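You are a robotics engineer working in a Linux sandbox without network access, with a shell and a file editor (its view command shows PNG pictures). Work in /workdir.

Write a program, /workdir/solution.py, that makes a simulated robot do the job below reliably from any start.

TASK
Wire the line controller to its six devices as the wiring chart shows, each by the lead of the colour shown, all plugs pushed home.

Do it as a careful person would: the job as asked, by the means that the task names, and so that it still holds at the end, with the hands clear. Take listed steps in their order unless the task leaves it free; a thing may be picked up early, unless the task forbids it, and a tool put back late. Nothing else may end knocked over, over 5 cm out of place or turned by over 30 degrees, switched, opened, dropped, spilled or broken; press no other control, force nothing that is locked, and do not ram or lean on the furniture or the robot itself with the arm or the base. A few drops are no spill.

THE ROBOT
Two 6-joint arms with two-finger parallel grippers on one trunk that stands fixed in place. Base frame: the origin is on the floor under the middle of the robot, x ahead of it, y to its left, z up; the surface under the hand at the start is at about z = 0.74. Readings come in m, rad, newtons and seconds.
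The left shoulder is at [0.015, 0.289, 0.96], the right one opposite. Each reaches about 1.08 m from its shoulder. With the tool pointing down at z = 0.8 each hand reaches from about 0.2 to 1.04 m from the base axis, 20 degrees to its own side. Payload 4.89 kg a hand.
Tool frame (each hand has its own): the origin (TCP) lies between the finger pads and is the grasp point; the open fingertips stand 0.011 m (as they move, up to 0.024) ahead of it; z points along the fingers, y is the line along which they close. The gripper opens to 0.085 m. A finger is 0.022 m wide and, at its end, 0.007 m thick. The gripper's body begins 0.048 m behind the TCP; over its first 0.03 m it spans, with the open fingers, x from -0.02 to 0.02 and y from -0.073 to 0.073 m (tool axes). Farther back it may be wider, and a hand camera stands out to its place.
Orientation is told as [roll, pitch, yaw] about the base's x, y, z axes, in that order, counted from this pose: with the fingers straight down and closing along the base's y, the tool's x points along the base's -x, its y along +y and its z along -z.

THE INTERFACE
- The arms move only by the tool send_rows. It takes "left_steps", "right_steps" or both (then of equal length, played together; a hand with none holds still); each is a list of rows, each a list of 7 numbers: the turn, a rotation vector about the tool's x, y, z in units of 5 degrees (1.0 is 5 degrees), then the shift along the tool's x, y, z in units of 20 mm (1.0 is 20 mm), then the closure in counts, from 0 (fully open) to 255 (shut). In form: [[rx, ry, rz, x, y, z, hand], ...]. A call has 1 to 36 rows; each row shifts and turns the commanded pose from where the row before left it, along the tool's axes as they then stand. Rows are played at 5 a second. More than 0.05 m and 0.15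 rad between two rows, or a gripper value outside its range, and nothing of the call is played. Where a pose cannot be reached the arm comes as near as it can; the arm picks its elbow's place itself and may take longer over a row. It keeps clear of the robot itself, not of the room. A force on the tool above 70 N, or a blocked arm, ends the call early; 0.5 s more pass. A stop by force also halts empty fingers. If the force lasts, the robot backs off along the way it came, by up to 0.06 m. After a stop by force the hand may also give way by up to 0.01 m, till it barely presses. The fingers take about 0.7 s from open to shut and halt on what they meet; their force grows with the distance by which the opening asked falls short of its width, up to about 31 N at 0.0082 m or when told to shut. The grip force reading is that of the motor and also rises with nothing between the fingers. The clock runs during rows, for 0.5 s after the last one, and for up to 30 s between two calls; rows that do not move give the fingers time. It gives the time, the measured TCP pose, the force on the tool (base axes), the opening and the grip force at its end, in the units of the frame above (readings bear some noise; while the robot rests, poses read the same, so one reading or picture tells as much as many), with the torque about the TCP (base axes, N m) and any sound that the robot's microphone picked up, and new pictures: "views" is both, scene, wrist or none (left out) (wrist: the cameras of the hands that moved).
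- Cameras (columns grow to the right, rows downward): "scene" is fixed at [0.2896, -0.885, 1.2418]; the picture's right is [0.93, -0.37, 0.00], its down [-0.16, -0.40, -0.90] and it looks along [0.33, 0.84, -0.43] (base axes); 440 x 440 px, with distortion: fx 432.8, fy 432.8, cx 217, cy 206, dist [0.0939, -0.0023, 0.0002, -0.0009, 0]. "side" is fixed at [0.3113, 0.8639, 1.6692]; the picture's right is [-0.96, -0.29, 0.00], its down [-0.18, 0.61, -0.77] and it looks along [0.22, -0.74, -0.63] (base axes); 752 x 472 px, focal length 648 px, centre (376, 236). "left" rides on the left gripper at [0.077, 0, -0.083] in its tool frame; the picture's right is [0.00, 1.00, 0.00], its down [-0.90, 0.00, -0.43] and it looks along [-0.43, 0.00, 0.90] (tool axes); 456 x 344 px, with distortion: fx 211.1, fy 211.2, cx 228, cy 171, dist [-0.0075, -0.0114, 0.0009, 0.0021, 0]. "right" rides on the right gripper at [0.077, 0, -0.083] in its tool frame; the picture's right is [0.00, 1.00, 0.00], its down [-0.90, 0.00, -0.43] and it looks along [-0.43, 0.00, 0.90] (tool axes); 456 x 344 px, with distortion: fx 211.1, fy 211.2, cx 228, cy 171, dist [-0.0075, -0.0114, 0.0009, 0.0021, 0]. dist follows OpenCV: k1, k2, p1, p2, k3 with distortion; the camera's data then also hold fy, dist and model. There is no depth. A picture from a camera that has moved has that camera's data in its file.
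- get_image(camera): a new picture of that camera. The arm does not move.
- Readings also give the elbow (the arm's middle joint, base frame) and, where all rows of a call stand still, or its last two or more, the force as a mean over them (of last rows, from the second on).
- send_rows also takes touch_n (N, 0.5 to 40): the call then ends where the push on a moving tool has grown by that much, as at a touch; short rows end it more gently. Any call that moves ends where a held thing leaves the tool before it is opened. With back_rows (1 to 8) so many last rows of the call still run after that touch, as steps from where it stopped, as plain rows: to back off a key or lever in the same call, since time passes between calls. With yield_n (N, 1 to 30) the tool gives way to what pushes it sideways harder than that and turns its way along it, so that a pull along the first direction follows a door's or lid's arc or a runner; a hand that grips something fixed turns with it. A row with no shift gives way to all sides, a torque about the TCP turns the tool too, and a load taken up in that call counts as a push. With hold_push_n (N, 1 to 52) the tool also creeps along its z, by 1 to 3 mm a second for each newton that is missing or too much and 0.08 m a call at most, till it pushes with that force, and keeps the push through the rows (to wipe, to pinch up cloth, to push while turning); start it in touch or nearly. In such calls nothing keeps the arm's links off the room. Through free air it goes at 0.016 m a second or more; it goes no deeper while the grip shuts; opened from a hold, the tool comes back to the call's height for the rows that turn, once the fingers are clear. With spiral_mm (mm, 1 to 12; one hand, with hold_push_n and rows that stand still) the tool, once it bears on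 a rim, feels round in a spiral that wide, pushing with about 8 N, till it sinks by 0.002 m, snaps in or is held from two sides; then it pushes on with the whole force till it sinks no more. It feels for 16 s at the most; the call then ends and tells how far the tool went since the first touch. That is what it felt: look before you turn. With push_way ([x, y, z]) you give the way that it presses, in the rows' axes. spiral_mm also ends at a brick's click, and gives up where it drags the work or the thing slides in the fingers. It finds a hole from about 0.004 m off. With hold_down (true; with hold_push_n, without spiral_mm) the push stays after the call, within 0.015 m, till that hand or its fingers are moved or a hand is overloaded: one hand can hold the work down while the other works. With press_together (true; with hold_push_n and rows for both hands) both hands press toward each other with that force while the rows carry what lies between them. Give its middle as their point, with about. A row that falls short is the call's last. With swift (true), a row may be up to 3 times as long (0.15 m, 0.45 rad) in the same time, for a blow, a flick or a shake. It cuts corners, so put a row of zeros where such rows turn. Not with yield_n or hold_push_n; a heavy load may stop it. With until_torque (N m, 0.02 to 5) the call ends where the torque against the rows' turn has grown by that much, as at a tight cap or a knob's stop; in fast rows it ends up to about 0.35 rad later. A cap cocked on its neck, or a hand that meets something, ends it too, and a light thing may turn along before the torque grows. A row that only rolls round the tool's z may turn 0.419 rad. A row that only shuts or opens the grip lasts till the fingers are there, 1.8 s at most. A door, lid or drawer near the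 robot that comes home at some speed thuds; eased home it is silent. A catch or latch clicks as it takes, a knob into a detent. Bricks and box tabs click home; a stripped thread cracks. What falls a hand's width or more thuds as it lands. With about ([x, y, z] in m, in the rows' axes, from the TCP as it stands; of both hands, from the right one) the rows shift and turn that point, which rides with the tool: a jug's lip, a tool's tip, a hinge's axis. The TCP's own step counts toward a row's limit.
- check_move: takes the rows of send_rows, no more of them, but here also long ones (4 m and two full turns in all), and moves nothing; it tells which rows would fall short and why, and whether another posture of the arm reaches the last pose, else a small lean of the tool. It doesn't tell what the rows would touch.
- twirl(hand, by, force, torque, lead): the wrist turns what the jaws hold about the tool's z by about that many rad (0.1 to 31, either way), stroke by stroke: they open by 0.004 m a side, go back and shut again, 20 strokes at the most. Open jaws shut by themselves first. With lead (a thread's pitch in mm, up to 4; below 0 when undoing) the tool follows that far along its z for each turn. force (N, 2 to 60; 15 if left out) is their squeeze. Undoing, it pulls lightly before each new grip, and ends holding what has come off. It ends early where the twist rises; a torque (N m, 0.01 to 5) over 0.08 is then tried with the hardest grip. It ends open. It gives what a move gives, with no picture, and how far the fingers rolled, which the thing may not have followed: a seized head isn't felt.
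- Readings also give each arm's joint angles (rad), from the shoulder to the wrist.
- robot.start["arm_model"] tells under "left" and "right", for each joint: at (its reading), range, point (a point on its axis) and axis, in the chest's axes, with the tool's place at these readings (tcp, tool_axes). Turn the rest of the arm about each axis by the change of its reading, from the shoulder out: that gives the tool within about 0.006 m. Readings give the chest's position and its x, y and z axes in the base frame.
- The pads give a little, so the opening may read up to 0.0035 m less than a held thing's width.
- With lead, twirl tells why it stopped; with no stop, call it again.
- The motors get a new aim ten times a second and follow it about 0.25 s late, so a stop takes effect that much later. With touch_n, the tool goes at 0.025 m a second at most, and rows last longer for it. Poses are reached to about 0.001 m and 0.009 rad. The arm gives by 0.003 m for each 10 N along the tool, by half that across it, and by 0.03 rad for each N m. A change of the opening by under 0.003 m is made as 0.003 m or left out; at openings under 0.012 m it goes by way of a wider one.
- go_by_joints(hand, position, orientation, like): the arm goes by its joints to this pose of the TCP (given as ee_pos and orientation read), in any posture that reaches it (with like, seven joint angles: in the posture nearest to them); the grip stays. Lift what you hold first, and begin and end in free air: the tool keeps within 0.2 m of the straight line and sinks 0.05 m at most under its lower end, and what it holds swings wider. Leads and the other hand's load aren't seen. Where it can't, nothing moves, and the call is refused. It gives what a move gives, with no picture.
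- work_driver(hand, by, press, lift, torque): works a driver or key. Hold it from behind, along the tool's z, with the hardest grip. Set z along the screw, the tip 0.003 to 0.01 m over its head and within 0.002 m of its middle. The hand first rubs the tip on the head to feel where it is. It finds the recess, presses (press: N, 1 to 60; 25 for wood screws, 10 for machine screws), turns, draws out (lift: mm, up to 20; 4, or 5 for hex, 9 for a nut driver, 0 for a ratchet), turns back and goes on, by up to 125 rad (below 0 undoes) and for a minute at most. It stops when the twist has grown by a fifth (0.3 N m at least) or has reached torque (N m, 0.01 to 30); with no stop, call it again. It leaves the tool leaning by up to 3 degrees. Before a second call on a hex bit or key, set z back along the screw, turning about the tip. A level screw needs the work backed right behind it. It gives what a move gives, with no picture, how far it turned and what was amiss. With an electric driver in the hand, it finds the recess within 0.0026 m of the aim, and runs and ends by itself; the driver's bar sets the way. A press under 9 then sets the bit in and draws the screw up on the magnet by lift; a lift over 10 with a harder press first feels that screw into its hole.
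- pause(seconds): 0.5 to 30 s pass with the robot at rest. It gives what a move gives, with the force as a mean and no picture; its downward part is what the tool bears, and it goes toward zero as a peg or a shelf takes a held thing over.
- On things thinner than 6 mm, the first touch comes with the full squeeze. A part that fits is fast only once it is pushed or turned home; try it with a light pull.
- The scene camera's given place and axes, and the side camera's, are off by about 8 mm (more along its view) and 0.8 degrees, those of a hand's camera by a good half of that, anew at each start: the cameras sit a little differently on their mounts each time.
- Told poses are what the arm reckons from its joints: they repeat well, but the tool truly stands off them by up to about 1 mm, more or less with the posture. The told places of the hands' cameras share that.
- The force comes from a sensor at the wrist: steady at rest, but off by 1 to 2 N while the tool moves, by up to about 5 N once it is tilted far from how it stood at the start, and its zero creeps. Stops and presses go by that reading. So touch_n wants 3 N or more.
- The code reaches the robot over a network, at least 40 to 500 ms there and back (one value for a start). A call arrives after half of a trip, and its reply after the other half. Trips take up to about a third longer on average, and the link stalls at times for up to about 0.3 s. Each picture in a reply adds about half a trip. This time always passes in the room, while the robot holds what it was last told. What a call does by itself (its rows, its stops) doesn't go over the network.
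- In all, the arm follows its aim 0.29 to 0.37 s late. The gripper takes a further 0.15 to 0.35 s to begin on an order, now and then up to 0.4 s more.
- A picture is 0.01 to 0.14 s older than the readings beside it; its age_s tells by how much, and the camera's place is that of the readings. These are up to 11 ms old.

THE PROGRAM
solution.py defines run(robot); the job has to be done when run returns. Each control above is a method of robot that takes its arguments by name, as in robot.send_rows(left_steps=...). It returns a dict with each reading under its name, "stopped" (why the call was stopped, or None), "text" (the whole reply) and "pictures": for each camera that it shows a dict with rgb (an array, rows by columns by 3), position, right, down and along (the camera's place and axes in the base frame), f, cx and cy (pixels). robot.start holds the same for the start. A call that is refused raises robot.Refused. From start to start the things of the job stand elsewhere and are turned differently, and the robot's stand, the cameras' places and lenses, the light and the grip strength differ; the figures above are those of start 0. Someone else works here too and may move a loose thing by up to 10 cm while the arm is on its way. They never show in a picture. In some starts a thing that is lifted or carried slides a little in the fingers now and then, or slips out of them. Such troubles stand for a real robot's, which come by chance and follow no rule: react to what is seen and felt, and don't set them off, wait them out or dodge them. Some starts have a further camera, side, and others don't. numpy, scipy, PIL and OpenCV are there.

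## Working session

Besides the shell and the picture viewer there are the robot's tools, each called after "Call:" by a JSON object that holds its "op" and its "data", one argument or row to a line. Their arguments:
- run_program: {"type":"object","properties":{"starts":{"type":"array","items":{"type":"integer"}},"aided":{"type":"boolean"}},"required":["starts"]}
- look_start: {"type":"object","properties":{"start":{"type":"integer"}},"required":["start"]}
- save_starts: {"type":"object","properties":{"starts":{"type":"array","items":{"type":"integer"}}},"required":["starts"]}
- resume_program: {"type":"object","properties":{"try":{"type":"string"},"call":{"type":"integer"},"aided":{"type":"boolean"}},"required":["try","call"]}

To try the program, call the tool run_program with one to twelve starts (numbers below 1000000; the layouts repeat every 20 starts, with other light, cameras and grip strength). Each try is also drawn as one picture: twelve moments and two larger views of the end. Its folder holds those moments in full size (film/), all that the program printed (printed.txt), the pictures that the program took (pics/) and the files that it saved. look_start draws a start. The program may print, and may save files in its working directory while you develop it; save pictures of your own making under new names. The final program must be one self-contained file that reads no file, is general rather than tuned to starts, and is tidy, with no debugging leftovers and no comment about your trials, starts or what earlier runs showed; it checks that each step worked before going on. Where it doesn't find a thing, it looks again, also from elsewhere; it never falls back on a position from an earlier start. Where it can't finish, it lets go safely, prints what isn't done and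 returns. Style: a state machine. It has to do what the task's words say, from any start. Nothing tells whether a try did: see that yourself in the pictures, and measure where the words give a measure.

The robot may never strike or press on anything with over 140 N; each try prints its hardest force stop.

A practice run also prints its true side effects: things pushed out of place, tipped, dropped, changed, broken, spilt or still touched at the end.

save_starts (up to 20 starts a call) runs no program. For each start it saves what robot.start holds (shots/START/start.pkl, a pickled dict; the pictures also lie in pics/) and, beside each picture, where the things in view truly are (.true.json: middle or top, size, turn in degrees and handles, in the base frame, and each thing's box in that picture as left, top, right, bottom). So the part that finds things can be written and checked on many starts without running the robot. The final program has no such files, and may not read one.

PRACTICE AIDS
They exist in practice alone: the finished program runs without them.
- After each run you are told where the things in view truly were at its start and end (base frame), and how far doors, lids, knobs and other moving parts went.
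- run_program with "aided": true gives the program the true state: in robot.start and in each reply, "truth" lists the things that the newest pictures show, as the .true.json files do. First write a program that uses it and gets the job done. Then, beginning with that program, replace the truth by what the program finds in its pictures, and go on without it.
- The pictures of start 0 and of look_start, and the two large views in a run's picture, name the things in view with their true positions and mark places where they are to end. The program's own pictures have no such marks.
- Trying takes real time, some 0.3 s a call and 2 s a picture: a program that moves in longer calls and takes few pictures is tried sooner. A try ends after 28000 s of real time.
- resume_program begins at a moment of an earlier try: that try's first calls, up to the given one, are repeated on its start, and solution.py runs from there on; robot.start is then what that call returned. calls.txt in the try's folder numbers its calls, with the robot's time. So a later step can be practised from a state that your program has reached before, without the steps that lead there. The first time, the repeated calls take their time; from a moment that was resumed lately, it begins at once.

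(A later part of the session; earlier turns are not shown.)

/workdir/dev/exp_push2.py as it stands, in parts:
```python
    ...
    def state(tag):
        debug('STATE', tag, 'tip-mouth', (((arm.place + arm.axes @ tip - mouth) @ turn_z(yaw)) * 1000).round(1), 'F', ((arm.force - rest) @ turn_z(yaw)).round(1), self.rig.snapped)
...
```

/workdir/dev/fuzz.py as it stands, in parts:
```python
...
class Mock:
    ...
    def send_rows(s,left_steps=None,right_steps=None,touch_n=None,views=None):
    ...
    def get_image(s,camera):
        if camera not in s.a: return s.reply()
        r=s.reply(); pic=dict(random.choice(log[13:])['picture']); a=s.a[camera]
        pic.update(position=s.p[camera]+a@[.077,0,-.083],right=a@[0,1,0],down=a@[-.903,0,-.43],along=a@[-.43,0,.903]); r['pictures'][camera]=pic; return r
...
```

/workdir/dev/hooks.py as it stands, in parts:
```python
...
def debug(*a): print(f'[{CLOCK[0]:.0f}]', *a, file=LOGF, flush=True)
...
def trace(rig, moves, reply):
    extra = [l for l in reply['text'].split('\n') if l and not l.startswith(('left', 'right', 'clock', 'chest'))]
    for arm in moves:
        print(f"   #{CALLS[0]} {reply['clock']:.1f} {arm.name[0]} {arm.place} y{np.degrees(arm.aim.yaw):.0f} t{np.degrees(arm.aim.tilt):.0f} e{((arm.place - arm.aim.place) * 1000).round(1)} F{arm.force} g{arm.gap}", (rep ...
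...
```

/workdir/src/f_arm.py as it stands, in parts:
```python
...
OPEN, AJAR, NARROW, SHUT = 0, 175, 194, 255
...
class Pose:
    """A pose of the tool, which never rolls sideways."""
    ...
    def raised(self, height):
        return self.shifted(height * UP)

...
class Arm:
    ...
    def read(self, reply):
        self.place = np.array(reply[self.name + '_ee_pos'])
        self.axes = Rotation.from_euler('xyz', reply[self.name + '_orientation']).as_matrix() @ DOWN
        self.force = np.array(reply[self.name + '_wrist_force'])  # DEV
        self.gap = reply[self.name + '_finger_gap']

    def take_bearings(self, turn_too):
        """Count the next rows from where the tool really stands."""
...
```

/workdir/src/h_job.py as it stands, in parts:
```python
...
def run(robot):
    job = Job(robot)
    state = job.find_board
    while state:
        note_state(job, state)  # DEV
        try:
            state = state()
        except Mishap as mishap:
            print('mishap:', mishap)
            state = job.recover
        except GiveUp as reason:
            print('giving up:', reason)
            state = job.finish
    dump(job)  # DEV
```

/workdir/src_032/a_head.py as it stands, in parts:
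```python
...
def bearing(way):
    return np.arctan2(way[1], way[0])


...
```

```bash
cd /workdir && ls runs/036_start502 && cat runs/036_start502/printed.txt && grep -n -i "force\|stop" runs/036_start502/calls.txt | head -20; head -5 runs/036_start502/calls.txt; cat dev/story.py
```

```text
calls.txt
film
film.png
pics
printed.txt
solution.py
chart: port 1 red to device 3, port 2 white to device 1, port 3 blue to device 5, port 4 yellow to device 2, port 5 purple to device 6, port 6 orange to device 4
mishap: stopped in row 12 (left hand): the force on the tool passed its limit at 70 N (the readings are from after the stop); the commanded pose is now the measured one
12 of 12 plugs have snapped home and are seen in their sockets
1 1.6 s send_rows
2 1.9 s get_image
3 2.4 s get_image
4 6.1 s send_rows
5 8.6 s send_rows
"story.py RUN from to : call, time and camera pose of the pictures of a run (from/to = call numbers); gaps in time of the moves between"
import sys,glob,json,numpy as np
run,a,b=sys.argv[1],int(sys.argv[2]),int(sys.argv[3])
C=[l.split() for l in open(f'/workdir/runs/{run}/calls.txt') if l.split()[0].isdigit()]
I=[c for c in C if 'get_image' in c]
F=sorted((f for f in glob.glob(f'/workdir/runs/{run}/pics/*.json') if '/000_' not in f),key=lambda f:int(f.split('/')[-1].split('_')[0]))
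out=[]
for c,f in zip(I,F):
    if a<=int(c[0])<=b:
        j=json.load(open(f)); R=np.array([j['right'],j['down'],j['along']]).T
        ax=R@np.array([[0,1,0],[-.903,0,-.43],[-.43,0,.903]]); tcp=np.array(j['position'])-ax@[.077,0,-.083]
        out.append(f"#{c[0]} {f.split('_')[-1][0]} {' '.join(str(int(round(1000*v))) for v in tcp)} y{np.degrees(np.arctan2(-ax[0,1],ax[1,1])):.0f} t{np.degrees(np.arctan2(ax[2,0],-ax[2,2])):.0f}")
print(' | '.join(out))
```

```bash
cd /workdir && cp solution.py tmp/final_038.py && timeout 550 python dev/fuzz.py 30 2>&1 | tail -20
```

```text
(no output)
```

```bash
cd /workdir && cat dev/fuzz.py; ls runs/036_start502/film; nproc
```

```text
"fuzz the state machine with a mock robot; usage: fuzz.py [n]"
import sys,os,pickle,collections,random,subprocess,numpy as np
from scipy.spatial.transform import Rotation as R
os.chdir('/workdir/tmp'); src=open('/workdir/solution.py').read()
start=pickle.load(open('/workdir/shots/0/start.pkl','rb')); log=pickle.load(open('/workdir/runs/013_start0/log.pkl','rb'))
DOWN=np.diag([-1.,1,-1]); seen=collections.Counter()
class Mock:
    class Refused(Exception): pass
    def __init__(s,bad):
        s.start=start; s.bad=bad; s.n=0; s.grip=dict(left=0,right=0); s.gap=dict(left=.085,right=.085)
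        s.p={h:np.array(start[h+'_ee_pos']) for h in s.gap}; s.a={h:DOWN.copy() for h in s.gap}
    def reply(s,stopped=None,text=''):
        s.n+=1; assert s.n<6000
        r=dict(stopped=stopped,text=text,clock=s.n,pictures={})
        for h in s.gap: r.update({h+'_ee_pos':list(s.p[h]),h+'_orientation':list(R.from_matrix(s.a[h]@DOWN).as_euler('xyz')),h+'_wrist_force':[0,0,0],h+'_finger_gap':s.gap[h]})
        return r
    def send_rows(s,left_steps=None,right_steps=None,touch_n=None,views=None):
        text=''
        if random.random()<s.bad*.01: raise s.Refused('no')
        for h,rows in (('left',left_steps),('right',right_steps)):
            assert rows is None or 1<=len(rows)<=36
            for r in rows or []:
                assert np.linalg.norm(r[3:6])*.02<=.05 and np.radians(np.linalg.norm(r[:3])*5)<=.15 and isinstance(r[6],int),r
                s.p[h]=s.p[h]+s.a[h]@r[3:6]*.02; s.a[h]=s.a[h]@R.from_rotvec(np.array(r[:3])*5,degrees=True).as_matrix()
                if r[6]!=s.grip[h]: s.grip[h]=r[6]; s.gap[h]=.085*(1-r[6]/255) if r[6]<255 else random.choice([0,.003,.016]) if random.random()<s.bad else .0122
                low=min((s.p[h]+s.a[h]@[x,0,.024])[2] for x in(-.011,.011))
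                if touch_n and (low<.7405 or (len(rows)>11 and r is rows[-4] and np.linalg.norm(r[3:6])<.051 and random.random()>s.bad/2) or random.random()<s.bad*.03): return s.reply('as much as was asked')
                if s.grip[h]==255 and s.a[h][2,0]<-.6 and (s.p[h]+s.a[h]@[.011,0,.024])[2]<.79 and random.random()>s.bad and s.n%3: text='heard: snap'
            if rows and s.n>30 and random.random()<s.bad*.04:
                if s.grip[h]==255: s.gap[h]=0.
                return s.reply('blocked')
        return s.reply(None,text+('\nheard: pop' if random.random()<s.bad*.02 else ''))
    def get_image(s,camera):
        if camera not in s.a: return s.reply()
        r=s.reply(); pic=dict(random.choice(log[13:])['picture']); a=s.a[camera]
        pic.update(position=s.p[camera]+a@[.077,0,-.083],right=a@[0,1,0],down=a@[-.903,0,-.43],along=a@[-.43,0,.903]); r['pictures'][camera]=pic; return r
for k in range(int(sys.argv[1]) if len(sys.argv)>1 else 4):
    random.seed(k); g={'__name__':'sol'}; exec(compile(src,'solution.py','exec'),g); bad=[0,.15,.3,.5][k%4]
    B=g['Frame'](*log[20]['board']); Plug=g['Plug']; u=random.uniform; fit=g['fit_lying_plug']; cords=g['lying_cords']
    def plugs(view,bench,board,colours,area):
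        c=board.to_base([(area[0]+area[1])/2,(area[2]+area[3])/2,.006])
        return [Plug(col,c+[u(-.03,.03),u(-.03,.03),0],g['heading'](u(2.5,3.7)),u(.7,1)) for col in colours if random.random()>bad]
    def fit2(*a):
        p,pitch=fit(*a); p.score=u(.9-bad,1); return p,pitch
    g.update(spot_board=lambda v:B,calibrate=lambda v,b:B,balance_colours=lambda v,b:0,locate_chart=lambda v,b:g['Frame'](*B.to_base([.2,0,0]),B.yaw),
        read_chart=lambda *a:list(zip('red white blue yellow purple orange'.split(),(2,0,4,1,5,3))),lying_plugs=plugs,fit_lying_plug=fit2,
        lying_cords=lambda v,be,b,c,a:cords(v,be,b,c,a)[:0]+[g['Cord'](c,p.centre+[.05,0,0],p.way,p.score) for p in plugs(v,be,b,[c],a)])
    g['rise_in_socket']=(lambda f:lambda *a:(f(*a),(random.random()>bad,None if random.random()<bad else u(0,.001+bad*.006)))[1])(g['rise_in_socket'])
    for name in ('slide_in_fingers',):
        if name in g: g[name]=(lambda f,name:lambda *a:(f(*a),None if random.random()<bad/2 else u(-.006*bad*2,.002) if name[1]=='l' else True)[1])(g[name],name)
    note=g.get('note_state')
    if note: g['note_state']=lambda job,state:seen.update([state.__name__])
    import io,contextlib; out=io.StringIO()
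    with contextlib.redirect_stdout(out): m=Mock(bad); g['run'](m)
    print(k,bad,m.n,[l[:90] for l in out.getvalue().splitlines() if not l.startswith(('chart','mishap'))][-4:])
print(dict(seen))
00_0s.png
01_46s.png
02_84s.png
03_130s.png
04_191s.png
05_274s.png
06_348s.png
07_483s.png
08_665s.png
09_827s.png
10_968s.png
11_1110s.png
2
```

```bash
cd /workdir; timeout 500 python -u dev/fuzz.py 8 2>&1 | cut -c1-300; python dev/story.py 036_start502 0 900 | cut -c1-3000
```

```text
0 0 779 ['12 of 12 plugs have snapped home and are seen in their sockets']
1 0.15 982 ['12 of 12 plugs have snapped home and are seen in their sockets']
2 0.3 1925 ['not done: the red lead is not in its port', 'not done: the white lead is not in its port', '10 of 12 plugs have snapped home and are seen in their sockets']
3 0.5 1256 ['not done: the purple lead is not in its port', 'not done: the orange lead is not in its device', 'not done: the orange lead is not in its port', '1 of 12 plugs have snapped home and are seen in their sockets']
4 0 1043 ['not done: the white lead is not in its port', '11 of 12 plugs have snapped home and are seen in their sockets']
5 0.15 1060 ['12 of 12 plugs have snapped home and are seen in their sockets']
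6 0.3 1484 ['not done: the purple lead is not in its port', 'not done: the orange lead is not in its port', '10 of 12 plugs have snapped home and are seen in their sockets']
7 0.5 1425 ['not done: the purple lead is not in its device', 'not done: the purple lead is not in its port', 'not done: the orange lead is not in its port', '1 of 12 plugs have snapped home and are seen in their sockets']
{}
#2 l 641 240 1026 y-0 t6 | #3 r 641 -238 1028 y0 t6 | #6 l 658 12 959 y33 t-0 | #8 l 599 60 944 y-53 t-31 | #10 l 641 -196 958 y-92 t0 | #12 l 573 -156 943 y-17 t-32 | #14 l 579 -100 947 y10 t-29 | #17 r 652 -189 959 y-46 t0 | #19 r 583 -221 945 y40 t-32 | #21 r 641 25 960 y82 t-0 | #23 r 566 -3 944 y8 t-31 | #25 r 578 -61 947 y-22 t-29 | #27 r 677 -64 1034 y-0 t-49 | #29 l 617 186 986 y-0 t9 | #30 r 614 -353 987 y-0 t8 | #32 l 418 186 986 y-0 t9 | #33 r 415 -353 988 y-0 t8 | #36 r 477 -263 891 y7 t12 | #38 r 446 -417 886 y7 t0 | #40 r 426 -269 836 y7 t0 | #55 l 495 41 889 y-3 t11 | #57 l 456 193 883 y-5 t0 | #59 l 442 42 833 y-5 t0 | #78 l 477 195 890 y21 t11 | #80 l 404 364 872 y21 t45 | #82 l 457 224 823 y21 t45 | #92 l 552 -41 854 y-34 t-45 | #109 r 381 -171 890 y30 t11 | #111 r 344 -23 875 y16 t45 | #113 r 386 -166 824 y16 t45 | #121 r 697 -17 870 y90 t-45 | #137 r 337 -296 892 y-90 t11 | #139 r 499 -263 874 y-81 t45 | #141 r 349 -287 825 y-81 t45 | #154 r 551 30 855 y34 t-45 | #170 r 354 89 891 y-10 t11 | #173 l 426 63 889 y-19 t11 | #175 l 423 222 884 y-19 t-0 | #177 l 375 80 834 y-19 t-0 | #191 r 364 11 891 y10 t11 | #193 r 337 156 875 y7 t45 | #195 r 355 7 824 y7 t45 | #203 r 697 -56 870 y90 t-45 | #220 l 330 189 891 y15 t11 | #222 l 251 333 872 y28 t45 | #224 l 321 200 823 y28 t45 | #234 l 554 -146 854 y-34 t-45 | #251 r 432 -337 890 y50 t11 | #253 r 495 -474 874 y36 t45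 | #255 r 406 -353 825 y36 t45 | #263 r 697 -96 870 y90 t-45 | #279 r 661 -412 891 y25 t11 | #281 r 729 -582 875 y24 t45 | #283 r 666 -445 825 y24 t45 | #293 r 546 -14 856 y17 t-45 | #309 r 364 73 891 y-20 t11 | #311 r 403 238 875 y-4 t45 | #313 r 392 87 825 y-4 t45 | #321 r 697 -136 870 y90 t-45 | #338 l 565 146 889 y-8 t11 | #340 l 580 295 872 y-9 t45 | #342 l 557 146 822 y-9 t45 | #352 l 548 -208 854 y-17 t-45 | #369 r 366 -293 890 y20 t11 | #371 r 365 -446 875 y1 t45 | #373 r 364 -296 825 y1 t45 | #383 r 697 -177 871 y90 t-45 | #399 r 637 -283 892 y-9 t11 | #401 r 603 -460 875 y-7 t45 | #403 r 623 -312 824 y-7 t45 | #413 r 547 -120 856 y17 t-45 | #429 r 381 4 891 y-30 t11 | #431 r 319 -143 875 y-30 t45 | #433 r 394 -13 825 y-30 t45 | #443 r 697 -216 871 y90 t-45 | #459 r 509 -84 927 y-0 t-54 | #461 r 515 -139 926 y17 t-55 | #463 r 532 -192 927 y34 t-54 | #465 r 515 -28 927 y-17 t-54 | #467 r 532 25 926 y-34 t-54 | #469 r 542 -84 955 y-0 t-40 | #471 r 546 -129 955 y17 t-40 | #473 r 558 -173 955 y34 t-40 | #475 r 546 -38 954 y-17 t-40 | #477 r 559 6 954 y-35 t-40 | #479 r 580 -83 974 y0 t-26 | #481 r 583 -118 974 y17 t-26 | #483 r 590 -152 974 y34 t-26
```

```bash
cd /workdir && sed -e "s#open('/workdir/solution.py')#open(sys.argv[1])#" -e "s#for k in range(int(sys.argv\[1\]) if len(sys.argv)>1 else 4):#for k in map(int,sys.argv[2:]):#" -e "s#if not l.startswith(('chart','mishap'))\]\[-4:\]#if not l.startswith(('chart',))][-6:]#" dev/fuzz.py > dev/fuzz1.py && (timeout 280 python -u dev/fuzz1.py /workdir/tmp/final_032.py 4 8 12 > tmp/f_old.txt 2>&1 & timeout 280 python -u dev/fuzz1.py /workdir/tmp/final_038.py 4 8 12 > tmp/f_new.txt 2>&1; wait); cut -c1-400 tmp/f_old.txt tmp/f_new.txt; sed -n 36,80p runs/036_start502/calls.txt | tr '\n' ';'
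```

```text
4 0 1043 ['12 of 12 plugs have snapped home and are seen in their sockets']
8 0 783 ['12 of 12 plugs have snapped home and are seen in their sockets']
12 0 641 ['12 of 12 plugs have snapped home and are seen in their sockets']
{}
4 0 1043 ['not done: the white lead is not in its port', '11 of 12 plugs have snapped home and are seen in their sockets']
8 0 821 ['12 of 12 plugs have snapped home and are seen in their sockets']
12 0 639 ['12 of 12 plugs have snapped home and are seen in their sockets']
{}
36 68.5 s get_image;37 70.9 s send_rows;38 71.2 s get_image;39 73.8 s send_rows;40 74.1 s get_image;41 75.8 s send_rows;42 78.9 s send_rows;43 80.0 s send_rows;44 82.4 s send_rows;45 84.0 s send_rows;46 87.9 s send_rows;47 93.5 s send_rows;48 99.4 s send_rows;49 102.5 s send_rows;50 103.6 s send_rows;51 105.7 s send_rows;52 107.3 s send_rows;53 111.2 s send_rows;54 115.8 s send_rows;55 116.1 s get_image;56 118.5 s send_rows;57 118.8 s get_image;58 121.3 s send_rows;59 121.6 s get_image;60 123.2 s send_rows;61 126.4 s send_rows;62 127.5 s send_rows;63 129.8 s send_rows;64 131.3 s send_rows;65 135.2 s send_rows;66 139.0 s send_rows;67 145.3 s send_rows;68 148.5 s send_rows;69 151.0 s send_rows;70 154.9 s send_rows;71 159.2 s send_rows;72 165.4 s send_rows;73 168.6 s send_rows;74 169.7 s send_rows;75 171.8 s send_rows;76 173.5 s send_rows;77 176.7 s send_rows;78 177.0 s get_image;79 179.5 s send_rows;80 179.9 s get_image;
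```

```bash
cd /workdir && python - <<'E'
s=open('tmp/final_038.py').read()
s=s.replace("            state = state()\n","            print(state.__name__, job.wire and job.wire.colour, job.arm and job.arm.name[0], job.plug and (job.plug.centre.round(2).tolist(), round(float(np.degrees(bearing(-job.plug.way))))), file=__import__('sys').stderr) if job.wire and job.wire.colour=='white' and state.__name__ not in ('next_plug',) else 0\n            state = state()\n")
open('tmp/trace.py','w').write(s)
E
timeout 280 python -u dev/fuzz1.py /workdir/tmp/trace.py 4 2>&1 | cut -c1-100 | awk '{printf "%s %s %s%s%s%s | ", $1,$3,$4,$5,$6,$7}' | cut -c1-5000
```

```text
find_plug r None | take_cord r ([0.74,-0.39,0.75],17) | give_way r ([0.74,-0.39,0.75],17) | find_plug r ([0.74,-0.39,0.75],17) | take_cord l ([0.57,0.03,0.75],23) | give_way l ([0.57,0.03,0.75],23) | find_plug l ([0.57,0.03,0.75],23) | take_plug l ([0.53,0.04,0.75],6) | lay_out l ([0.53,0.04,0.75],0) | find_plug r ([0.43,0.02,0.75],33) | take_cord l ([0.42,0.15,0.75],-24) | give_way l ([0.42,0.15,0.75],-24) | find_plug l ([0.42,0.15,0.75],-24) | take_cord l ([0.43,0.14,0.75],-13) | give_way l ([0.43,0.14,0.75],-13) | find_plug l ([0.43,0.14,0.75],-13) | take_plug l ([0.38,0.14,0.75],-7) | lay_out l ([0.37,0.13,0.75],1) | find_plug l ([0.37,0.13,0.75],1) | take_cord l ([0.4,0.2,0.75],29) | give_way l ([0.4,0.2,0.75],29) | find_plug l ([0.4,0.2,0.75],29) | take_plug l ([0.37,0.25,0.75],-21) | carry_to_device l ([0.37,0.26,0.75],-26) | line_up l ([0.37,0.26,0.75],-26) | sweep l ([0.37,0.26,0.75],-26) | push_in l ([0.37,0.26,0.75],-26) | press_home l ([0.37,0.26,0.75],-26) | leave_plug l ([0.37,0.26,0.75],-26) | find_plug l ([0.37,0.26,0.75],-26) | take_plug r ([0.43,-0.15,0.75],30) | lay_out r ([0.43,-0.15,0.75],22) | find_plug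 r ([0.43,-0.15,0.75],22) | take_plug r ([0.43,0.22,0.75],9) | lay_out r ([0.43,0.22,0.75],1) | find_plug r ([0.43,0.22,0.75],1) | take_plug r ([0.38,0.0,0.75],26) | lay_out r ([0.38,-0.0,0.75],25) | find_plug r ([0.38,-0.0,0.75],25) | take_plug r ([0.41,-0.22,0.75],-27) | lay_out r ([0.41,-0.22,0.75],-35) | find_plug r ([0.41,-0.22,0.75],-35) | take_plug r ([0.55,-0.26,0.75],-28) | lay_out r ([0.55,-0.26,0.75],-26) | find_plug r ([0.55,-0.26,0.75],-26) | take_plug r ([0.54,-0.26,0.75],-34) | lay_out r ([0.54,-0.26,0.75],-34) | unplug r ([0.54,-0.26,0.75],-34) | carry_to_device l ([0.54,-0.26,0.75],-34) | line_up l ([0.54,-0.26,0.75],-34) | sweep l ([0.54,-0.26,0.75],-34) | push_in l ([0.54,-0.26,0.75],-34) | press_home l ([0.54,-0.26,0.75],-34) | leave_plug l ([0.54,-0.26,0.75],-34) | find_plug l ([0.54,-0.26,0.75],-34) | take_plug r ([0.49,-0.19,0.75],7) | lay_out r ([0.5,-0.19,0.75],1) | find_plug r ([0.5,-0.19,0.75],1) | take_plug r ([0.52,0.2,0.75],28) | lay_out r ([0.53,0.2,0.75],28) | find_plug r ([0.53,0.2,0.75],28) | take_plug r ([0.38,0.03,0.75],3) | lay_out r ([0.39,0.04,0.75],1) | find_plug r ([0.39,0.04,0.75],1) | take_plug r ([0.36,-0.06,0.75],-2) | lay_out r ([0.37,-0.06,0.75],-9) | find_plug r ([0.37,-0.06,0.75],-9) | take_plug r ([0.53,-0.27,0.75],30) | lay_out r ([0.53,-0.27,0.75],23) | find_plug r ([0.53,-0.27,0.75],23) | take_plug r ([0.45,-0.21,0.75],-25) | lay_out r ([0.45,-0.22,0.75],-32) | unplug r ([0.45,-0.22,0.75],-32) | carry_to_device l ([0.45,-0.22,0.75],-32) | line_up l ([0.45,-0.22,0.75],-32) | sweep l ([0.45,-0.22,0.75],-32) | push_in l ([0.45,-0.22,0.75],-32) | press_home l ([0.45,-0.22,0.75],-32) | leave_plug l ([0.45,-0.22,0.75],-32) | find_plug l ([0.45,-0.22,0.75],-32) | take_plug r ([0.45,-0.18,0.75],-29) | lay_out r ([0.45,-0.18,0.75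],-39) | find_plug r ([0.45,-0.18,0.75],-39) | take_plug r ([0.5,-0.28,0.75],-11) | lay_out r ([0.51,-0.28,0.75],-23) | 4 1043 ['notdone:thewhite | {}   | 
```

```bash
cd /workdir; cmp solution.py tmp/final_038.py && rm -rf src_038 && cp -r src src_038 && python -m pyflakes solution.py
```

```text
python3.13: No module named pyflakes
```

Call:
{"op": "run_program", "data": {
  "starts": [513,536,552,506,521,512,516,514],
  "aided": false
}}

```text
start 513: the program ran to its end; ended at 1037 s after 482 calls; force stops 0; side effects: none; picture: runs/038_start513/film.png
truly, at the start (base frame, m): red lead middle [0.588, 0.243, 0.743]; red plug middle [0.474, 0.256, 0.746], turned -89.0 degrees; red plug middle [0.475, 0.224, 0.746], turned -89.0 degrees; white lead middle [0.57, -0.225, 0.765]; white plug middle [0.468, -0.262, 0.746], turned -56.0 degrees; white plug middle [0.486, -0.288, 0.746], turned -56.0 degrees; blue lead middle [0.593, 0.048, 0.762]; blue plug middle [0.492, 0.053, 0.746], turned -89.0 degrees; blue plug middle [0.492, 0.022, 0.746], turned -92.0 degrees; yellow lead middle [0.677, -0.341, 0.744]; yellow plug middle [0.562, -0.381, 0.746], turned -64.0 degrees; yellow plug middle [0.594, -0.407, 0.746], turned -67.0 degrees; purple lead middle [0.747, 0.234, 0.743]; purple plug middle [0.639, 0.195, 0.746], turned -62.0 degrees; purple plug middle [0.654, 0.167, 0.746], turned -62.0 degrees; orange lead middle [0.694, -0.309, 0.743]
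truly, at the end (base frame, m): red lead middle [0.697, 0.032, 0.823]; red plug middle [0.749, 0.015, 0.802], turned 157.0 degrees; red plug middle [0.629, -0.058, 0.788], turned -133.0 degrees; white lead middle [0.725, 0.06, 0.81]; white plug middle [0.629, 0.048, 0.788], turned -65.0 degrees; white plug middle [0.749, -0.025, 0.802], turned 30.0 degrees; blue lead middle [0.724, -0.139, 0.809]; blue plug middle [0.629, -0.164, 0.788], turned -96.0 degrees; blue plug middle [0.749, -0.065, 0.802], turned 66.0 degrees; yellow lead middle [0.698, -0.004, 0.85]; yellow plug middle [0.749, -0.104, 0.802], turned -34.0 degrees; yellow plug middle [0.629, -0.006, 0.788], turned -83.0 degrees; purple lead middle [0.718, -0.146, 0.827]; purple plug middle [0.629, -0.218, 0.788], turned -115.0 degrees; purple plug middle [0.749, -0.145, 0.802], turned 68.0 degrees; orange lead middle [0.716, -0.102, 0.846]
chart: port 1 red to device 3, port 2 white to device 1, port 3 blue to device 5, port 4 yellow to device 2, port 5 purple to device 6, port 6 orange to device 4
12 of 12 plugs have snapped home and are seen in their sockets

start 536: the program ran to its end; ended at 1149 s after 506 calls; force stops 0; side effects: none; picture: runs/038_start536/film.png
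truly, at the start (base frame, m): red lead middle [0.627, 0.382, 0.743]; red plug middle [0.514, 0.399, 0.746], turned -90.0 degrees; red plug middle [0.513, 0.367, 0.746], turned -90.0 degrees; white lead middle [0.661, -0.175, 0.743]; white plug middle [0.547, -0.172, 0.746], turned -58.0 degrees; white plug middle [0.563, -0.199, 0.746], turned -58.0 degrees; blue lead middle [0.592, 0.229, 0.743]; blue plug middle [0.52, 0.195, 0.746], turned -108.0 degrees; blue plug middle [0.511, 0.165, 0.746], turned -108.0 degrees; yellow lead middle [0.806, -0.338, 0.743]; yellow plug middle [0.718, -0.266, 0.746], turned -121.0 degrees; yellow plug middle [0.701, -0.293, 0.746], turned -121.0 degrees; purple lead middle [0.644, 0.328, 0.743]; purple plug middle [0.529, 0.335, 0.746], turned -86.0 degrees; purple plug middle [0.532, 0.303, 0.746], turned -86.0 degrees; orange lead middle [0.627, -0.105, 0.744]
truly, at the end (base frame, m): red lead middle [0.75, 0.174, 0.799]; red plug middle [0.679, 0.092, 0.788], turned -116.0 degrees; red plug middle [0.799, 0.165, 0.802], turned 10.0 degrees; white lead middle [0.704, 0.163, 0.807]; white plug middle [0.679, 0.198, 0.788], turned -84.0 degrees; white plug middle [0.799, 0.125, 0.802], turned 172.0 degrees; blue lead middle [0.737, 0.047, 0.815]; blue plug middle [0.679, -0.014, 0.788], turned -33.0 degrees; blue plug middle [0.799, 0.085, 0.802], turned 8.0 degrees; yellow lead middle [0.794, 0.125, 0.818]; yellow plug middle [0.679, 0.144, 0.788], turned -98.0 degrees; yellow plug middle [0.799, 0.045, 0.802], turned 14.0 degrees; purple lead middle [0.777, -0.011, 0.812]; purple plug middle [0.679, -0.067, 0.788], turned -106.0 degrees; purple plug middle [0.799, 0.005, 0.802], turned 100.0 degrees; orange lead middle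 [0.766, 0.042, 0.852]
chart: port 1 red to device 3, port 2 white to device 1, port 3 blue to device 5, port 4 yellow to device 2, port 5 purple to device 6, port 6 orange to device 4
12 of 12 plugs have snapped home and are seen in their sockets

start 552: the program ran to its end; ended at 1044 s after 499 calls; force stops 0; side effects: none; picture: runs/038_start552/film.png
truly, at the start (base frame, m): red lead middle [0.822, 0.39, 0.743]; red plug middle [0.712, 0.358, 0.746], turned -66.0 degrees; red plug middle [0.725, 0.329, 0.746], turned -66.0 degrees; white lead middle [0.667, -0.258, 0.743]; white plug middle [0.553, -0.244, 0.746], turned -89.0 degrees; white plug middle [0.554, -0.276, 0.746], turned -89.0 degrees; blue lead middle [0.612, 0.051, 0.776]; blue plug middle [0.543, 0.132, 0.746], turned -125.0 degrees; blue plug middle [0.525, 0.106, 0.746], turned -125.0 degrees; yellow lead middle [0.807, -0.295, 0.743]; yellow plug middle [0.696, -0.322, 0.746], turned -68.0 degrees; yellow plug middle [0.708, -0.352, 0.746], turned -68.0 degrees; purple lead middle [0.718, 0.218, 0.743]; purple plug middle [0.605, 0.235, 0.746], turned -90.0 degrees; purple plug middle [0.605, 0.203, 0.746], turned -90.0 degrees; orange lead middle [0.631, -0.156, 0.744]
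truly, at the end (base frame, m): red lead middle [0.738, 0.131, 0.816]; red plug middle [0.799, 0.115, 0.802], turned 158.0 degrees; red plug middle [0.679, 0.042, 0.788], turned -128.0 degrees; white lead middle [0.774, 0.158, 0.826]; white plug middle [0.799, 0.075, 0.802], turned -80.0 degrees; white plug middle [0.68, 0.148, 0.789], turned -49.0 degrees; blue lead middle [0.769, -0.05, 0.813]; blue plug middle [0.799, 0.035, 0.802], turned -63.0 degrees; blue plug middle [0.679, -0.065, 0.788], turned -151.0 degrees; yellow lead middle [0.777, 0.071, 0.829]; yellow plug middle [0.68, 0.095, 0.788], turned -78.0 degrees; yellow plug middle [0.8, -0.005, 0.802], turned 172.0 degrees; purple lead middle [0.788, -0.065, 0.81]; purple plug middle [0.68, -0.117, 0.788], turned -46.0 degrees; purple plug middle [0.799, -0.045, 0.802], turned 157.0 degrees; orange lead middle [0.741, -0.083, 0.842]
chart: port 1 red to device 3, port 2 white to device 1, port 3 blue to device 5, port 4 yellow to device 2, port 5 purple to device 6, port 6 orange to device 4
12 of 12 plugs have snapped home and are seen in their sockets

start 506: the program ran to its end; ended at 1122 s after 509 calls; force stops 0; side effects: none; picture: runs/038_start506/film.png
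truly, at the start (base frame, m): red lead middle [0.525, 0.247, 0.743]; red plug middle [0.412, 0.269, 0.746], turned -93.0 degrees; red plug middle [0.411, 0.237, 0.746], turned -92.0 degrees; white lead middle [0.532, -0.172, 0.743]; white plug middle [0.416, -0.183, 0.746], turned -57.0 degrees; white plug middle [0.433, -0.21, 0.746], turned -57.0 degrees; blue lead middle [0.563, 0.196, 0.745]; blue plug middle [0.455, 0.187, 0.746], turned 96.0 degrees; blue plug middle [0.452, 0.159, 0.746], turned 116.0 degrees; yellow lead middle [0.583, -0.339, 0.743]; yellow plug middle [0.474, -0.305, 0.746], turned -99.0 degrees; yellow plug middle [0.469, -0.336, 0.746], turned -99.0 degrees; purple lead middle [0.589, 0.343, 0.743]; purple plug middle [0.476, 0.326, 0.746], turned -74.0 degrees; purple plug middle [0.484, 0.296, 0.746], turned -74.0 degrees; orange lead middle [0.744, -0.197, 0.743]
truly, at the end (base frame, m): red lead middle [0.65, 0.126, 0.801]; red plug middle [0.579, 0.042, 0.788], turned -114.0 degrees; red plug middle [0.699, 0.115, 0.802], turned -8.0 degrees; white lead middle [0.621, 0.073, 0.811]; white plug middle [0.699, 0.075, 0.802], turned -21.0 degrees; white plug middle [0.579, 0.147, 0.788], turned -150.0 degrees; blue lead middle [0.618, 0.022, 0.809]; blue plug middle [0.699, 0.035, 0.802], turned 49.0 degrees; blue plug middle [0.579, -0.064, 0.788], turned 118.0 degrees; yellow lead middle [0.673, 0.085, 0.839]; yellow plug middle [0.699, -0.005, 0.802], turned -96.0 degrees; yellow plug middle [0.579, 0.094, 0.788], turned -83.0 degrees; purple lead middle [0.669, -0.096, 0.817]; purple plug middle [0.579, -0.117, 0.788], turned -97.0 degrees; purple plug middle [0.699, -0.045, 0.802], turned 140.0 degrees; orange lead middle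 [0.621, -0.093, 0.811]
chart: port 1 red to device 3, port 2 white to device 1, port 3 blue to device 5, port 4 yellow to device 2, port 5 purple to device 6, port 6 orange to device 4
12 of 12 plugs have snapped home and are seen in their sockets

start 521: the program ran to its end; ended at 954 s after 462 calls; force stops 0; side effects: none; picture: runs/038_start521/film.png
truly, at the start (base frame, m): red lead middle [0.602, 0.252, 0.743]; red plug middle [0.499, 0.247, 0.746], turned -103.0 degrees; red plug middle [0.492, 0.216, 0.746], turned -103.0 degrees; white lead middle [0.66, -0.179, 0.743]; white plug middle [0.547, -0.162, 0.746], turned -90.0 degrees; white plug middle [0.546, -0.194, 0.746], turned -90.0 degrees; blue lead middle [0.747, 0.218, 0.743]; blue plug middle [0.634, 0.237, 0.746], turned -92.0 degrees; blue plug middle [0.633, 0.205, 0.746], turned -92.0 degrees; yellow lead middle [0.846, -0.413, 0.743]; yellow plug middle [0.734, -0.39, 0.746], turned -94.0 degrees; yellow plug middle [0.732, -0.422, 0.746], turned -94.0 degrees; purple lead middle [0.83, 0.272, 0.743]; purple plug middle [0.734, 0.303, 0.746], turned -124.0 degrees; purple plug middle [0.716, 0.277, 0.746], turned -124.0 degrees; orange lead middle [0.612, -0.162, 0.746]
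truly, at the end (base frame, m): red lead middle [0.735, 0.06, 0.823]; red plug middle [0.679, 0.041, 0.788], turned -131.0 degrees; red plug middle [0.799, 0.115, 0.802], turned 172.0 degrees; white lead middle [0.775, 0.155, 0.828]; white plug middle [0.799, 0.075, 0.802], turned -97.0 degrees; white plug middle [0.679, 0.147, 0.788], turned -66.0 degrees; blue lead middle [0.77, 0.021, 0.823]; blue plug middle [0.679, -0.065, 0.788], turned -131.0 degrees; blue plug middle [0.799, 0.035, 0.802], turned 65.0 degrees; yellow lead middle [0.769, 0.086, 0.847]; yellow plug middle [0.799, -0.005, 0.802], turned -39.0 degrees; yellow plug middle [0.679, 0.095, 0.788], turned -65.0 degrees; purple lead middle [0.761, -0.103, 0.8]; purple plug middle [0.799, -0.045, 0.802], turned -165.0 degrees; purple plug middle [0.679, -0.117, 0.788], turned -115.0 degrees; orange lead middle [0.782, -0.01, 0.843]
chart: port 1 red to device 3, port 2 white to device 1, port 3 blue to device 5, port 4 yellow to device 2, port 5 purple to device 6, port 6 orange to device 4
12 of 12 plugs have snapped home and are seen in their sockets

start 512: the program ran to its end; ended at 1063 s after 495 calls; force stops 0; side effects: none; picture: runs/038_start512/film.png
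truly, at the start (base frame, m): red lead middle [0.822, 0.39, 0.743]; red plug middle [0.712, 0.358, 0.746], turned -66.0 degrees; red plug middle [0.725, 0.329, 0.746], turned -66.0 degrees; white lead middle [0.667, -0.258, 0.743]; white plug middle [0.553, -0.244, 0.746], turned -89.0 degrees; white plug middle [0.554, -0.276, 0.746], turned -89.0 degrees; blue lead middle [0.612, 0.051, 0.776]; blue plug middle [0.543, 0.132, 0.746], turned -125.0 degrees; blue plug middle [0.525, 0.106, 0.746], turned -125.0 degrees; yellow lead middle [0.807, -0.295, 0.743]; yellow plug middle [0.696, -0.322, 0.746], turned -68.0 degrees; yellow plug middle [0.708, -0.352, 0.746], turned -68.0 degrees; purple lead middle [0.718, 0.218, 0.743]; purple plug middle [0.605, 0.235, 0.746], turned -90.0 degrees; purple plug middle [0.605, 0.203, 0.746], turned -90.0 degrees; orange lead middle [0.631, -0.156, 0.744]
truly, at the end (base frame, m): red lead middle [0.755, 0.121, 0.799]; red plug middle [0.679, 0.042, 0.788], turned -123.0 degrees; red plug middle [0.799, 0.115, 0.802], turned -8.0 degrees; white lead middle [0.779, 0.125, 0.829]; white plug middle [0.679, 0.147, 0.788], turned -56.0 degrees; white plug middle [0.799, 0.075, 0.802], turned 155.0 degrees; blue lead middle [0.778, -0.029, 0.814]; blue plug middle [0.679, -0.064, 0.788], turned -169.0 degrees; blue plug middle [0.799, 0.035, 0.802], turned 30.0 degrees; yellow lead middle [0.772, 0.082, 0.845]; yellow plug middle [0.679, 0.094, 0.788], turned -82.0 degrees; yellow plug middle [0.799, -0.005, 0.802], turned 172.0 degrees; purple lead middle [0.771, -0.099, 0.815]; purple plug middle [0.679, -0.117, 0.788], turned -97.0 degrees; purple plug middle [0.799, -0.045, 0.802], turned 137.0 degrees; orange lead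 middle [0.711, -0.023, 0.815]
chart: port 1 red to device 3, port 2 white to device 1, port 3 blue to device 5, port 4 yellow to device 2, port 5 purple to device 6, port 6 orange to device 4
12 of 12 plugs have snapped home and are seen in their sockets

start 516: the program ran to its end; ended at 1066 s after 517 calls; force stops 1, the hardest at 70 N; side effects: none; picture: runs/038_start516/film.png
truly, at the start (base frame, m): red lead middle [0.627, 0.382, 0.743]; red plug middle [0.514, 0.399, 0.746], turned -90.0 degrees; red plug middle [0.513, 0.367, 0.746], turned -90.0 degrees; white lead middle [0.661, -0.175, 0.743]; white plug middle [0.547, -0.172, 0.746], turned -58.0 degrees; white plug middle [0.563, -0.199, 0.746], turned -58.0 degrees; blue lead middle [0.592, 0.229, 0.743]; blue plug middle [0.52, 0.195, 0.746], turned -108.0 degrees; blue plug middle [0.511, 0.165, 0.746], turned -108.0 degrees; yellow lead middle [0.806, -0.338, 0.743]; yellow plug middle [0.718, -0.266, 0.746], turned -121.0 degrees; yellow plug middle [0.701, -0.293, 0.746], turned -121.0 degrees; purple lead middle [0.644, 0.328, 0.743]; purple plug middle [0.529, 0.335, 0.746], turned -86.0 degrees; purple plug middle [0.532, 0.303, 0.746], turned -86.0 degrees; orange lead middle [0.627, -0.105, 0.744]
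truly, at the end (base frame, m): red lead middle [0.765, 0.167, 0.801]; red plug middle [0.679, 0.091, 0.788], turned -132.0 degrees; red plug middle [0.799, 0.165, 0.802], turned -25.0 degrees; white lead middle [0.701, 0.149, 0.805]; white plug middle [0.679, 0.198, 0.788], turned -100.0 degrees; white plug middle [0.799, 0.125, 0.802], turned 173.0 degrees; blue lead middle [0.775, 0.023, 0.809]; blue plug middle [0.679, -0.015, 0.788], turned -96.0 degrees; blue plug middle [0.799, 0.086, 0.802], turned 172.0 degrees; yellow lead middle [0.764, 0.136, 0.833]; yellow plug middle [0.799, 0.045, 0.802], turned -77.0 degrees; yellow plug middle [0.679, 0.145, 0.788], turned -83.0 degrees; purple lead middle [0.772, 0.003, 0.826]; purple plug middle [0.679, -0.067, 0.788], turned -115.0 degrees; purple plug middle [0.799, 0.005, 0.802], turned 82.0 degrees; orange lead middle [0.744, -0.03, 0.845]
chart: port 1 red to device 3, port 2 white to device 1, port 3 blue to device 5, port 4 yellow to device 2, port 5 purple to device 6, port 6 orange to device 4
mishap: stopped in row 12 (left hand): the force on the tool passed its limit at 70 N (the readings are from after the stop); the commanded pose is now the measured one
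12 of 12 plugs have snapped home and are seen in their sockets

start 514: the program ran to its end; ended at 1193 s after 574 calls; force stops 0; side effects: none; picture: runs/038_start514/film.png
truly, at the start (base frame, m): red lead middle [0.654, 0.347, 0.743]; red plug middle [0.582, 0.319, 0.746], turned -121.0 degrees; red plug middle [0.566, 0.292, 0.746], turned -121.0 degrees; white lead middle [0.844, -0.21, 0.743]; white plug middle [0.733, -0.186, 0.746], turned -94.0 degrees; white plug middle [0.73, -0.218, 0.746], turned -94.0 degrees; blue lead middle [0.672, 0.282, 0.747]; blue plug middle [0.571, 0.23, 0.746], turned -55.0 degrees; blue plug middle [0.59, 0.204, 0.746], turned -55.0 degrees; yellow lead middle [0.856, -0.331, 0.743]; yellow plug middle [0.746, -0.298, 0.746], turned -99.0 degrees; yellow plug middle [0.741, -0.329, 0.746], turned -99.0 degrees; purple lead middle [0.771, 0.276, 0.743]; purple plug middle [0.675, 0.337, 0.746], turned -115.0 degrees; purple plug middle [0.661, 0.308, 0.746], turned -115.0 degrees; orange lead middle [0.686, -0.12, 0.744]
truly, at the end (base frame, m): red lead middle [0.793, 0.157, 0.794]; red plug middle [0.729, 0.092, 0.788], turned -114.0 degrees; red plug middle [0.849, 0.165, 0.802], turned -171.0 degrees; white lead middle [0.813, 0.163, 0.82]; white plug middle [0.729, 0.198, 0.788], turned -116.0 degrees; white plug middle [0.849, 0.125, 0.802], turned 84.0 degrees; blue lead middle [0.816, 0.004, 0.812]; blue plug middle [0.849, 0.085, 0.802], turned -21.0 degrees; blue plug middle [0.729, -0.015, 0.788], turned -167.0 degrees; yellow lead middle [0.818, 0.138, 0.85]; yellow plug middle [0.849, 0.045, 0.802], turned -40.0 degrees; yellow plug middle [0.729, 0.144, 0.788], turned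 -64.0 degrees; purple lead middle [0.786, 0.019, 0.81]; purple plug middle [0.729, -0.068, 0.788], turned 10.0 degrees; purple plug middle [0.849, 0.004, 0.803], turned 83.0 degrees; orange lead middle [0.817, 0.009, 0.83]
chart: port 1 red to device 3, port 2 white to device 1, port 3 blue to device 5, port 4 yellow to device 2, port 5 purple to device 6, port 6 orange to device 4
12 of 12 plugs have snapped home and are seen in their sockets
```

```bash
cd /workdir; python dev/story.py 038_start516 28 900 | tr '|' '\n' | grep ' l ' | tr '\n' '|' | cut -c1-1500; echo; python - <<'E'
C=[l.split() for l in open('/workdir/runs/038_start516/calls.txt')]
t=0;o=[]
for c in C[33:130]:
    o.append(f"{c[0]}{'i' if 'image' in c[-1] else ''}:{float(c[1])-t:.1f}"); t=float(c[1])
print(' '.join(o[1:]))
E
cat dev/x_536.py | head -40; cat dev/build.py
```

```text
#29 l 716 338 985 y0 t9 | #32 l 517 337 986 y0 t9 | #55 l 572 179 890 y-16 t11 | #57 l 569 338 883 y-18 t-0 | #59 l 521 194 834 y-18 t-0 | #78 l 568 396 889 y-2 t11 | #80 l 560 548 873 y-1 t45 | #82 l 558 398 823 y-1 t45 | #92 l 653 109 855 y-34 t-45 | #225 l 451 426 890 y0 t12 | #227 l 503 551 873 y-21 t45 | #229 l 448 409 823 y-21 t45 | #239 l 653 3 853 y-34 t-45 | #345 l 583 308 889 y5 t12 | #347 l 563 489 873 y5 t45 | #349 l 575 339 823 y5 t45 | #359 l 649 -58 854 y-17 t-45 | #425 l 445 15 891 y-105 t12 | #427 l 307 50 872 y-101 t45 | #429 l 454 21 823 y-101 t45 | #441 l 649 47 855 y-17 t-45 |

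35:2.6 36i:0.1 37:2.2 38i:0.1 39:2.3 40i:0.2 41:1.3 42:3.2 43:0.9 44:2.2 45:1.3 46:3.9 47:2.9 48:5.8 49:3.0 50:1.0 51:1.9 52:1.4 53:2.9 54:3.8 55i:0.1 56:2.2 57i:0.1 58:2.3 59i:0.1 60:1.3 61:3.0 62:1.0 63:2.1 64:1.4 65:3.8 66:3.8 67:5.8 68:3.1 69:2.4 70:3.6 71:4.2 72:5.7 73:3.0 74:0.9 75:2.0 76:1.4 77:2.7 78i:0.2 79:2.3 80i:0.2 81:2.2 82i:0.2 83:1.3 84:3.1 85:0.9 86:2.0 87:1.3 88:3.2 89:6.1 90:5.0 91:1.3 92i:0.2 93:1.4 94:3.1 95:5.4 96:2.3 97:1.4 98:3.7 99:1.0 100:1.9 101:1.0 102:2.1 103:3.8 104:0.9 105:2.2 106:2.3 107:3.4 108:4.4 109i:0.1 110:2.3 111i:0.2 112:2.3 113i:0.1 114:1.4 115:3.0 116:1.1 117:2.0 118:1.3 119:5.8 120:1.5 121i:0.2 122:1.4 123:2.9 124:5.4 125:2.4 126:1.3 127:3.7 128:1.0 129:1.9 130:1.2

def run(robot):
    start = dict(robot.start)
    start['chest position'] = [0, 0, 0.96]
    start['arm_model'] = {'left': {'point': [[0.06, 0.42, 0]]}, 'right': {'point': [[0.06, -0.42, 0]]}}
    arm = Arm('right', start); arm.grip = SHUT
    def show(tag, r):
        arm.read(r)
        debug(tag, r['clock'], arm.place, 'err', ((arm.place - arm.aim.place) * 1000).round(1), np.array(r['right_joint angles']), r['stopped'], r['right_wrist_force'])
        debug('   ', [l for l in r['text'].split('\n') if l and not l.startswith(('left', 'right', 'clock', 'chest'))])
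    show('start', robot.start)
    debug('left', robot.start['left_ee_pos'], robot.start['left_elbow'], 'right elbow', robot.start['right_elbow'])
    seat = Pose.putting(FINGERTIP, np.array([0.799, 0.125, 0.74 + 0.0483 + 0.02]), np.pi / 2, -SLANT)
    apex = seat.shifted([-0.12, 0.073, -0.014])
    apex = arm.first_in_reach(apex.raised(h) for h in (0.27, 0.22, 0.17)) or apex.raised(0.13)
    first = arm.aim.raised(0.10)
    debug('reach', [arm.reaches(first.toward(apex, s)) for s in np.linspace(0, 1, 11)])
    rows = arm.rows([first, apex, seat.raised(0.13)], 0.035, False)
    debug(len(rows), robot.check_move(right_steps=rows)['text'])
    show('carry', robot.send_rows(right_steps=rows))
    for k in range(3):
        arm.take_bearings(True)
        way = unit(arm.rest.place - arm.place)
        rows = arm.rows([arm.aim.shifted(0.04 * way)], 0.01, False) + [[0] * 6 + [255]] * 3
        debug(robot.check_move(right_steps=rows)['text'])
        show('recover', robot.send_rows(right_steps=rows))
        arm.take_bearings(True)
        rows = arm.rows([arm.aim.raised(0.12)], 0.035, False)
        debug(robot.check_move(right_steps=rows)['text'])
        show('up', robot.send_rows(right_steps=rows))
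"usage: build.py [dev|peek|final] [+extra.py] [resume=RUN:CALL]"
import glob,sys,re,pickle,base64
mode=sys.argv[1] if len(sys.argv)>1 else 'dev'
s=''.join(open(f).read() for f in sorted(glob.glob('/workdir/src/*.py')))
if mode=='final':
    s=''.join(l for l in s.splitlines(True) if not l.rstrip().endswith('# DEV'))
else:
    resume=[]
    for a in sys.argv[2:]:
        if a.startswith('resume='):
            r,c=a[7:].split(':'); c,_,at=c.partition('@'); at=int(at or c)
            clock=[float(l.split()[1]) for l in open(f'/workdir/runs/{r}/calls.txt') if l.split()[0]==str(at)][0]
            resume.append((at,base64.b64encode(pickle.load(open(f'/workdir/runs/{r}/states.pkl','rb'))[int(c)]).decode(),clock))
    s=s.replace('    job = Job(robot)\n    state = job.find_board\n','    job, state = begin(robot)\n')
    s=s.replace('def run(robot):','def run_job(robot):')
    s+=open('/workdir/dev/hooks.py').read().replace('__PEEK__',str(mode=='peek')).replace('__RESUME__',repr(resume))
    s+='''
def run(robot):
    try: run_job(robot)
    except Exception:
        traceback.print_exc(); debug(traceback.format_exc()); pickle.dump(LOG, open('log.pkl', 'wb')); pickle.dump(STATES, open('states.pkl', 'wb'))
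'''
    for a in sys.argv[2:]:
        if a.startswith('+'): s+=open('/workdir/'+a[1:]).read()
compile(s,'solution.py','exec'); open('/workdir/solution.py','w').write(s); print(len(s.splitlines()),'lines')
```

```bash
cd /workdir && cat > dev/x_516.py <<'E'

def run(robot):
    import time
    start = dict(robot.start)
    start['chest position'] = [0, 0, 0.96]
    start['arm_model'] = {'left': {'point': [[0.06, 0.42, 0]]}, 'right': {'point': [[0.06, -0.42, 0]]}}
    arm = Arm('left', start); arm.grip = SHUT
    def show(tag, r):
        arm.read(r)
        debug(tag, r['clock'], arm.place.round(4), 'gap', r['left_finger_gap'], 'F', r['left_wrist_force'], 'T', r['left_torque'], r['stopped'], [l for l in r['text'].split('\n') if 'heard' in l])
    show('start', robot.start)
    debug('ori', robot.start['left_orientation'], 'joints', robot.start['left_joint angles'], 'elbow', robot.start['left_elbow'], 'right', robot.start['right_ee_pos'])
    rows = arm.rows([arm.aim.raised(-0.024)], 0.002001, False)
    show('down', robot.send_rows(left_steps=rows, touch_n=4, views='both'))
    for k in range(2):
        arm.take_bearings(True)
        show('pause', robot.pause(seconds=1))
    rows = arm.rows([Pose(start['left_ee_pos'], arm.aim.yaw, arm.aim.tilt).raised(-0.010)], 0.004, False)
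    show('up', robot.send_rows(left_steps=rows, views='both'))
    for k in range(9):
        rows = arm.rows([arm.aim.raised(-0.0015)], 0.002, False) + [[0] * 6 + [255]] * 2
        show('step', robot.send_rows(left_steps=rows))
    robot.get_image(camera='left'); robot.get_image(camera='scene')
E
python dev/build.py dev +dev/x_516.py
```

```text
1650 lines
```

Call:
{"op": "resume_program", "data": {
  "try": "038_start516",
  "call": 67
}}

```text
start 516: the program ran to its end; ended at 150 s after 15 calls; force stops 0; side effects: wr blue lead a is still touched; picture: runs/039_start516/film.png
truly, at the start (base frame, m): red lead middle [0.627, 0.382, 0.743]; red plug middle [0.514, 0.399, 0.746], turned -90.0 degrees; red plug middle [0.513, 0.367, 0.746], turned -90.0 degrees; white lead middle [0.661, -0.175, 0.743]; white plug middle [0.547, -0.172, 0.746], turned -58.0 degrees; white plug middle [0.563, -0.199, 0.746], turned -58.0 degrees; blue lead middle [0.592, 0.229, 0.743]; blue plug middle [0.52, 0.195, 0.746], turned -108.0 degrees; blue plug middle [0.511, 0.165, 0.746], turned -108.0 degrees; yellow lead middle [0.806, -0.338, 0.743]; yellow plug middle [0.718, -0.266, 0.746], turned -121.0 degrees; yellow plug middle [0.701, -0.293, 0.746], turned -121.0 degrees; purple lead middle [0.644, 0.328, 0.743]; purple plug middle [0.529, 0.335, 0.746], turned -86.0 degrees; purple plug middle [0.532, 0.303, 0.746], turned -86.0 degrees; orange lead middle [0.627, -0.105, 0.744]
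truly, at the end (base frame, m): red lead middle [0.627, 0.382, 0.743]; red plug middle [0.514, 0.399, 0.746], turned -90.0 degrees; red plug middle [0.513, 0.367, 0.746], turned -90.0 degrees; white lead middle [0.555, -0.231, 0.743]; white plug middle [0.36, -0.233, 0.746], turned -75.0 degrees; white plug middle [0.742, -0.206, 0.746], turned 134.0 degrees; blue lead middle [0.571, 0.465, 0.742]; blue plug middle [0.396, 0.426, 0.746], turned -90.0 degrees; blue plug middle [0.728, 0.397, 0.746], turned 18.0 degrees; yellow lead middle [0.806, -0.338, 0.743]; yellow plug middle [0.718, -0.266, 0.746], turned -121.0 degrees; yellow plug middle [0.701, -0.293, 0.746], turned -121.0 degrees; purple lead middle [0.644, 0.328, 0.743]; purple plug middle [0.529, 0.335, 0.746], turned -86.0 degrees; purple plug middle [0.532, 0.303, 0.746], turned -86.0 degrees; orange lead middle [0.627, -0.105, 0.744]
```

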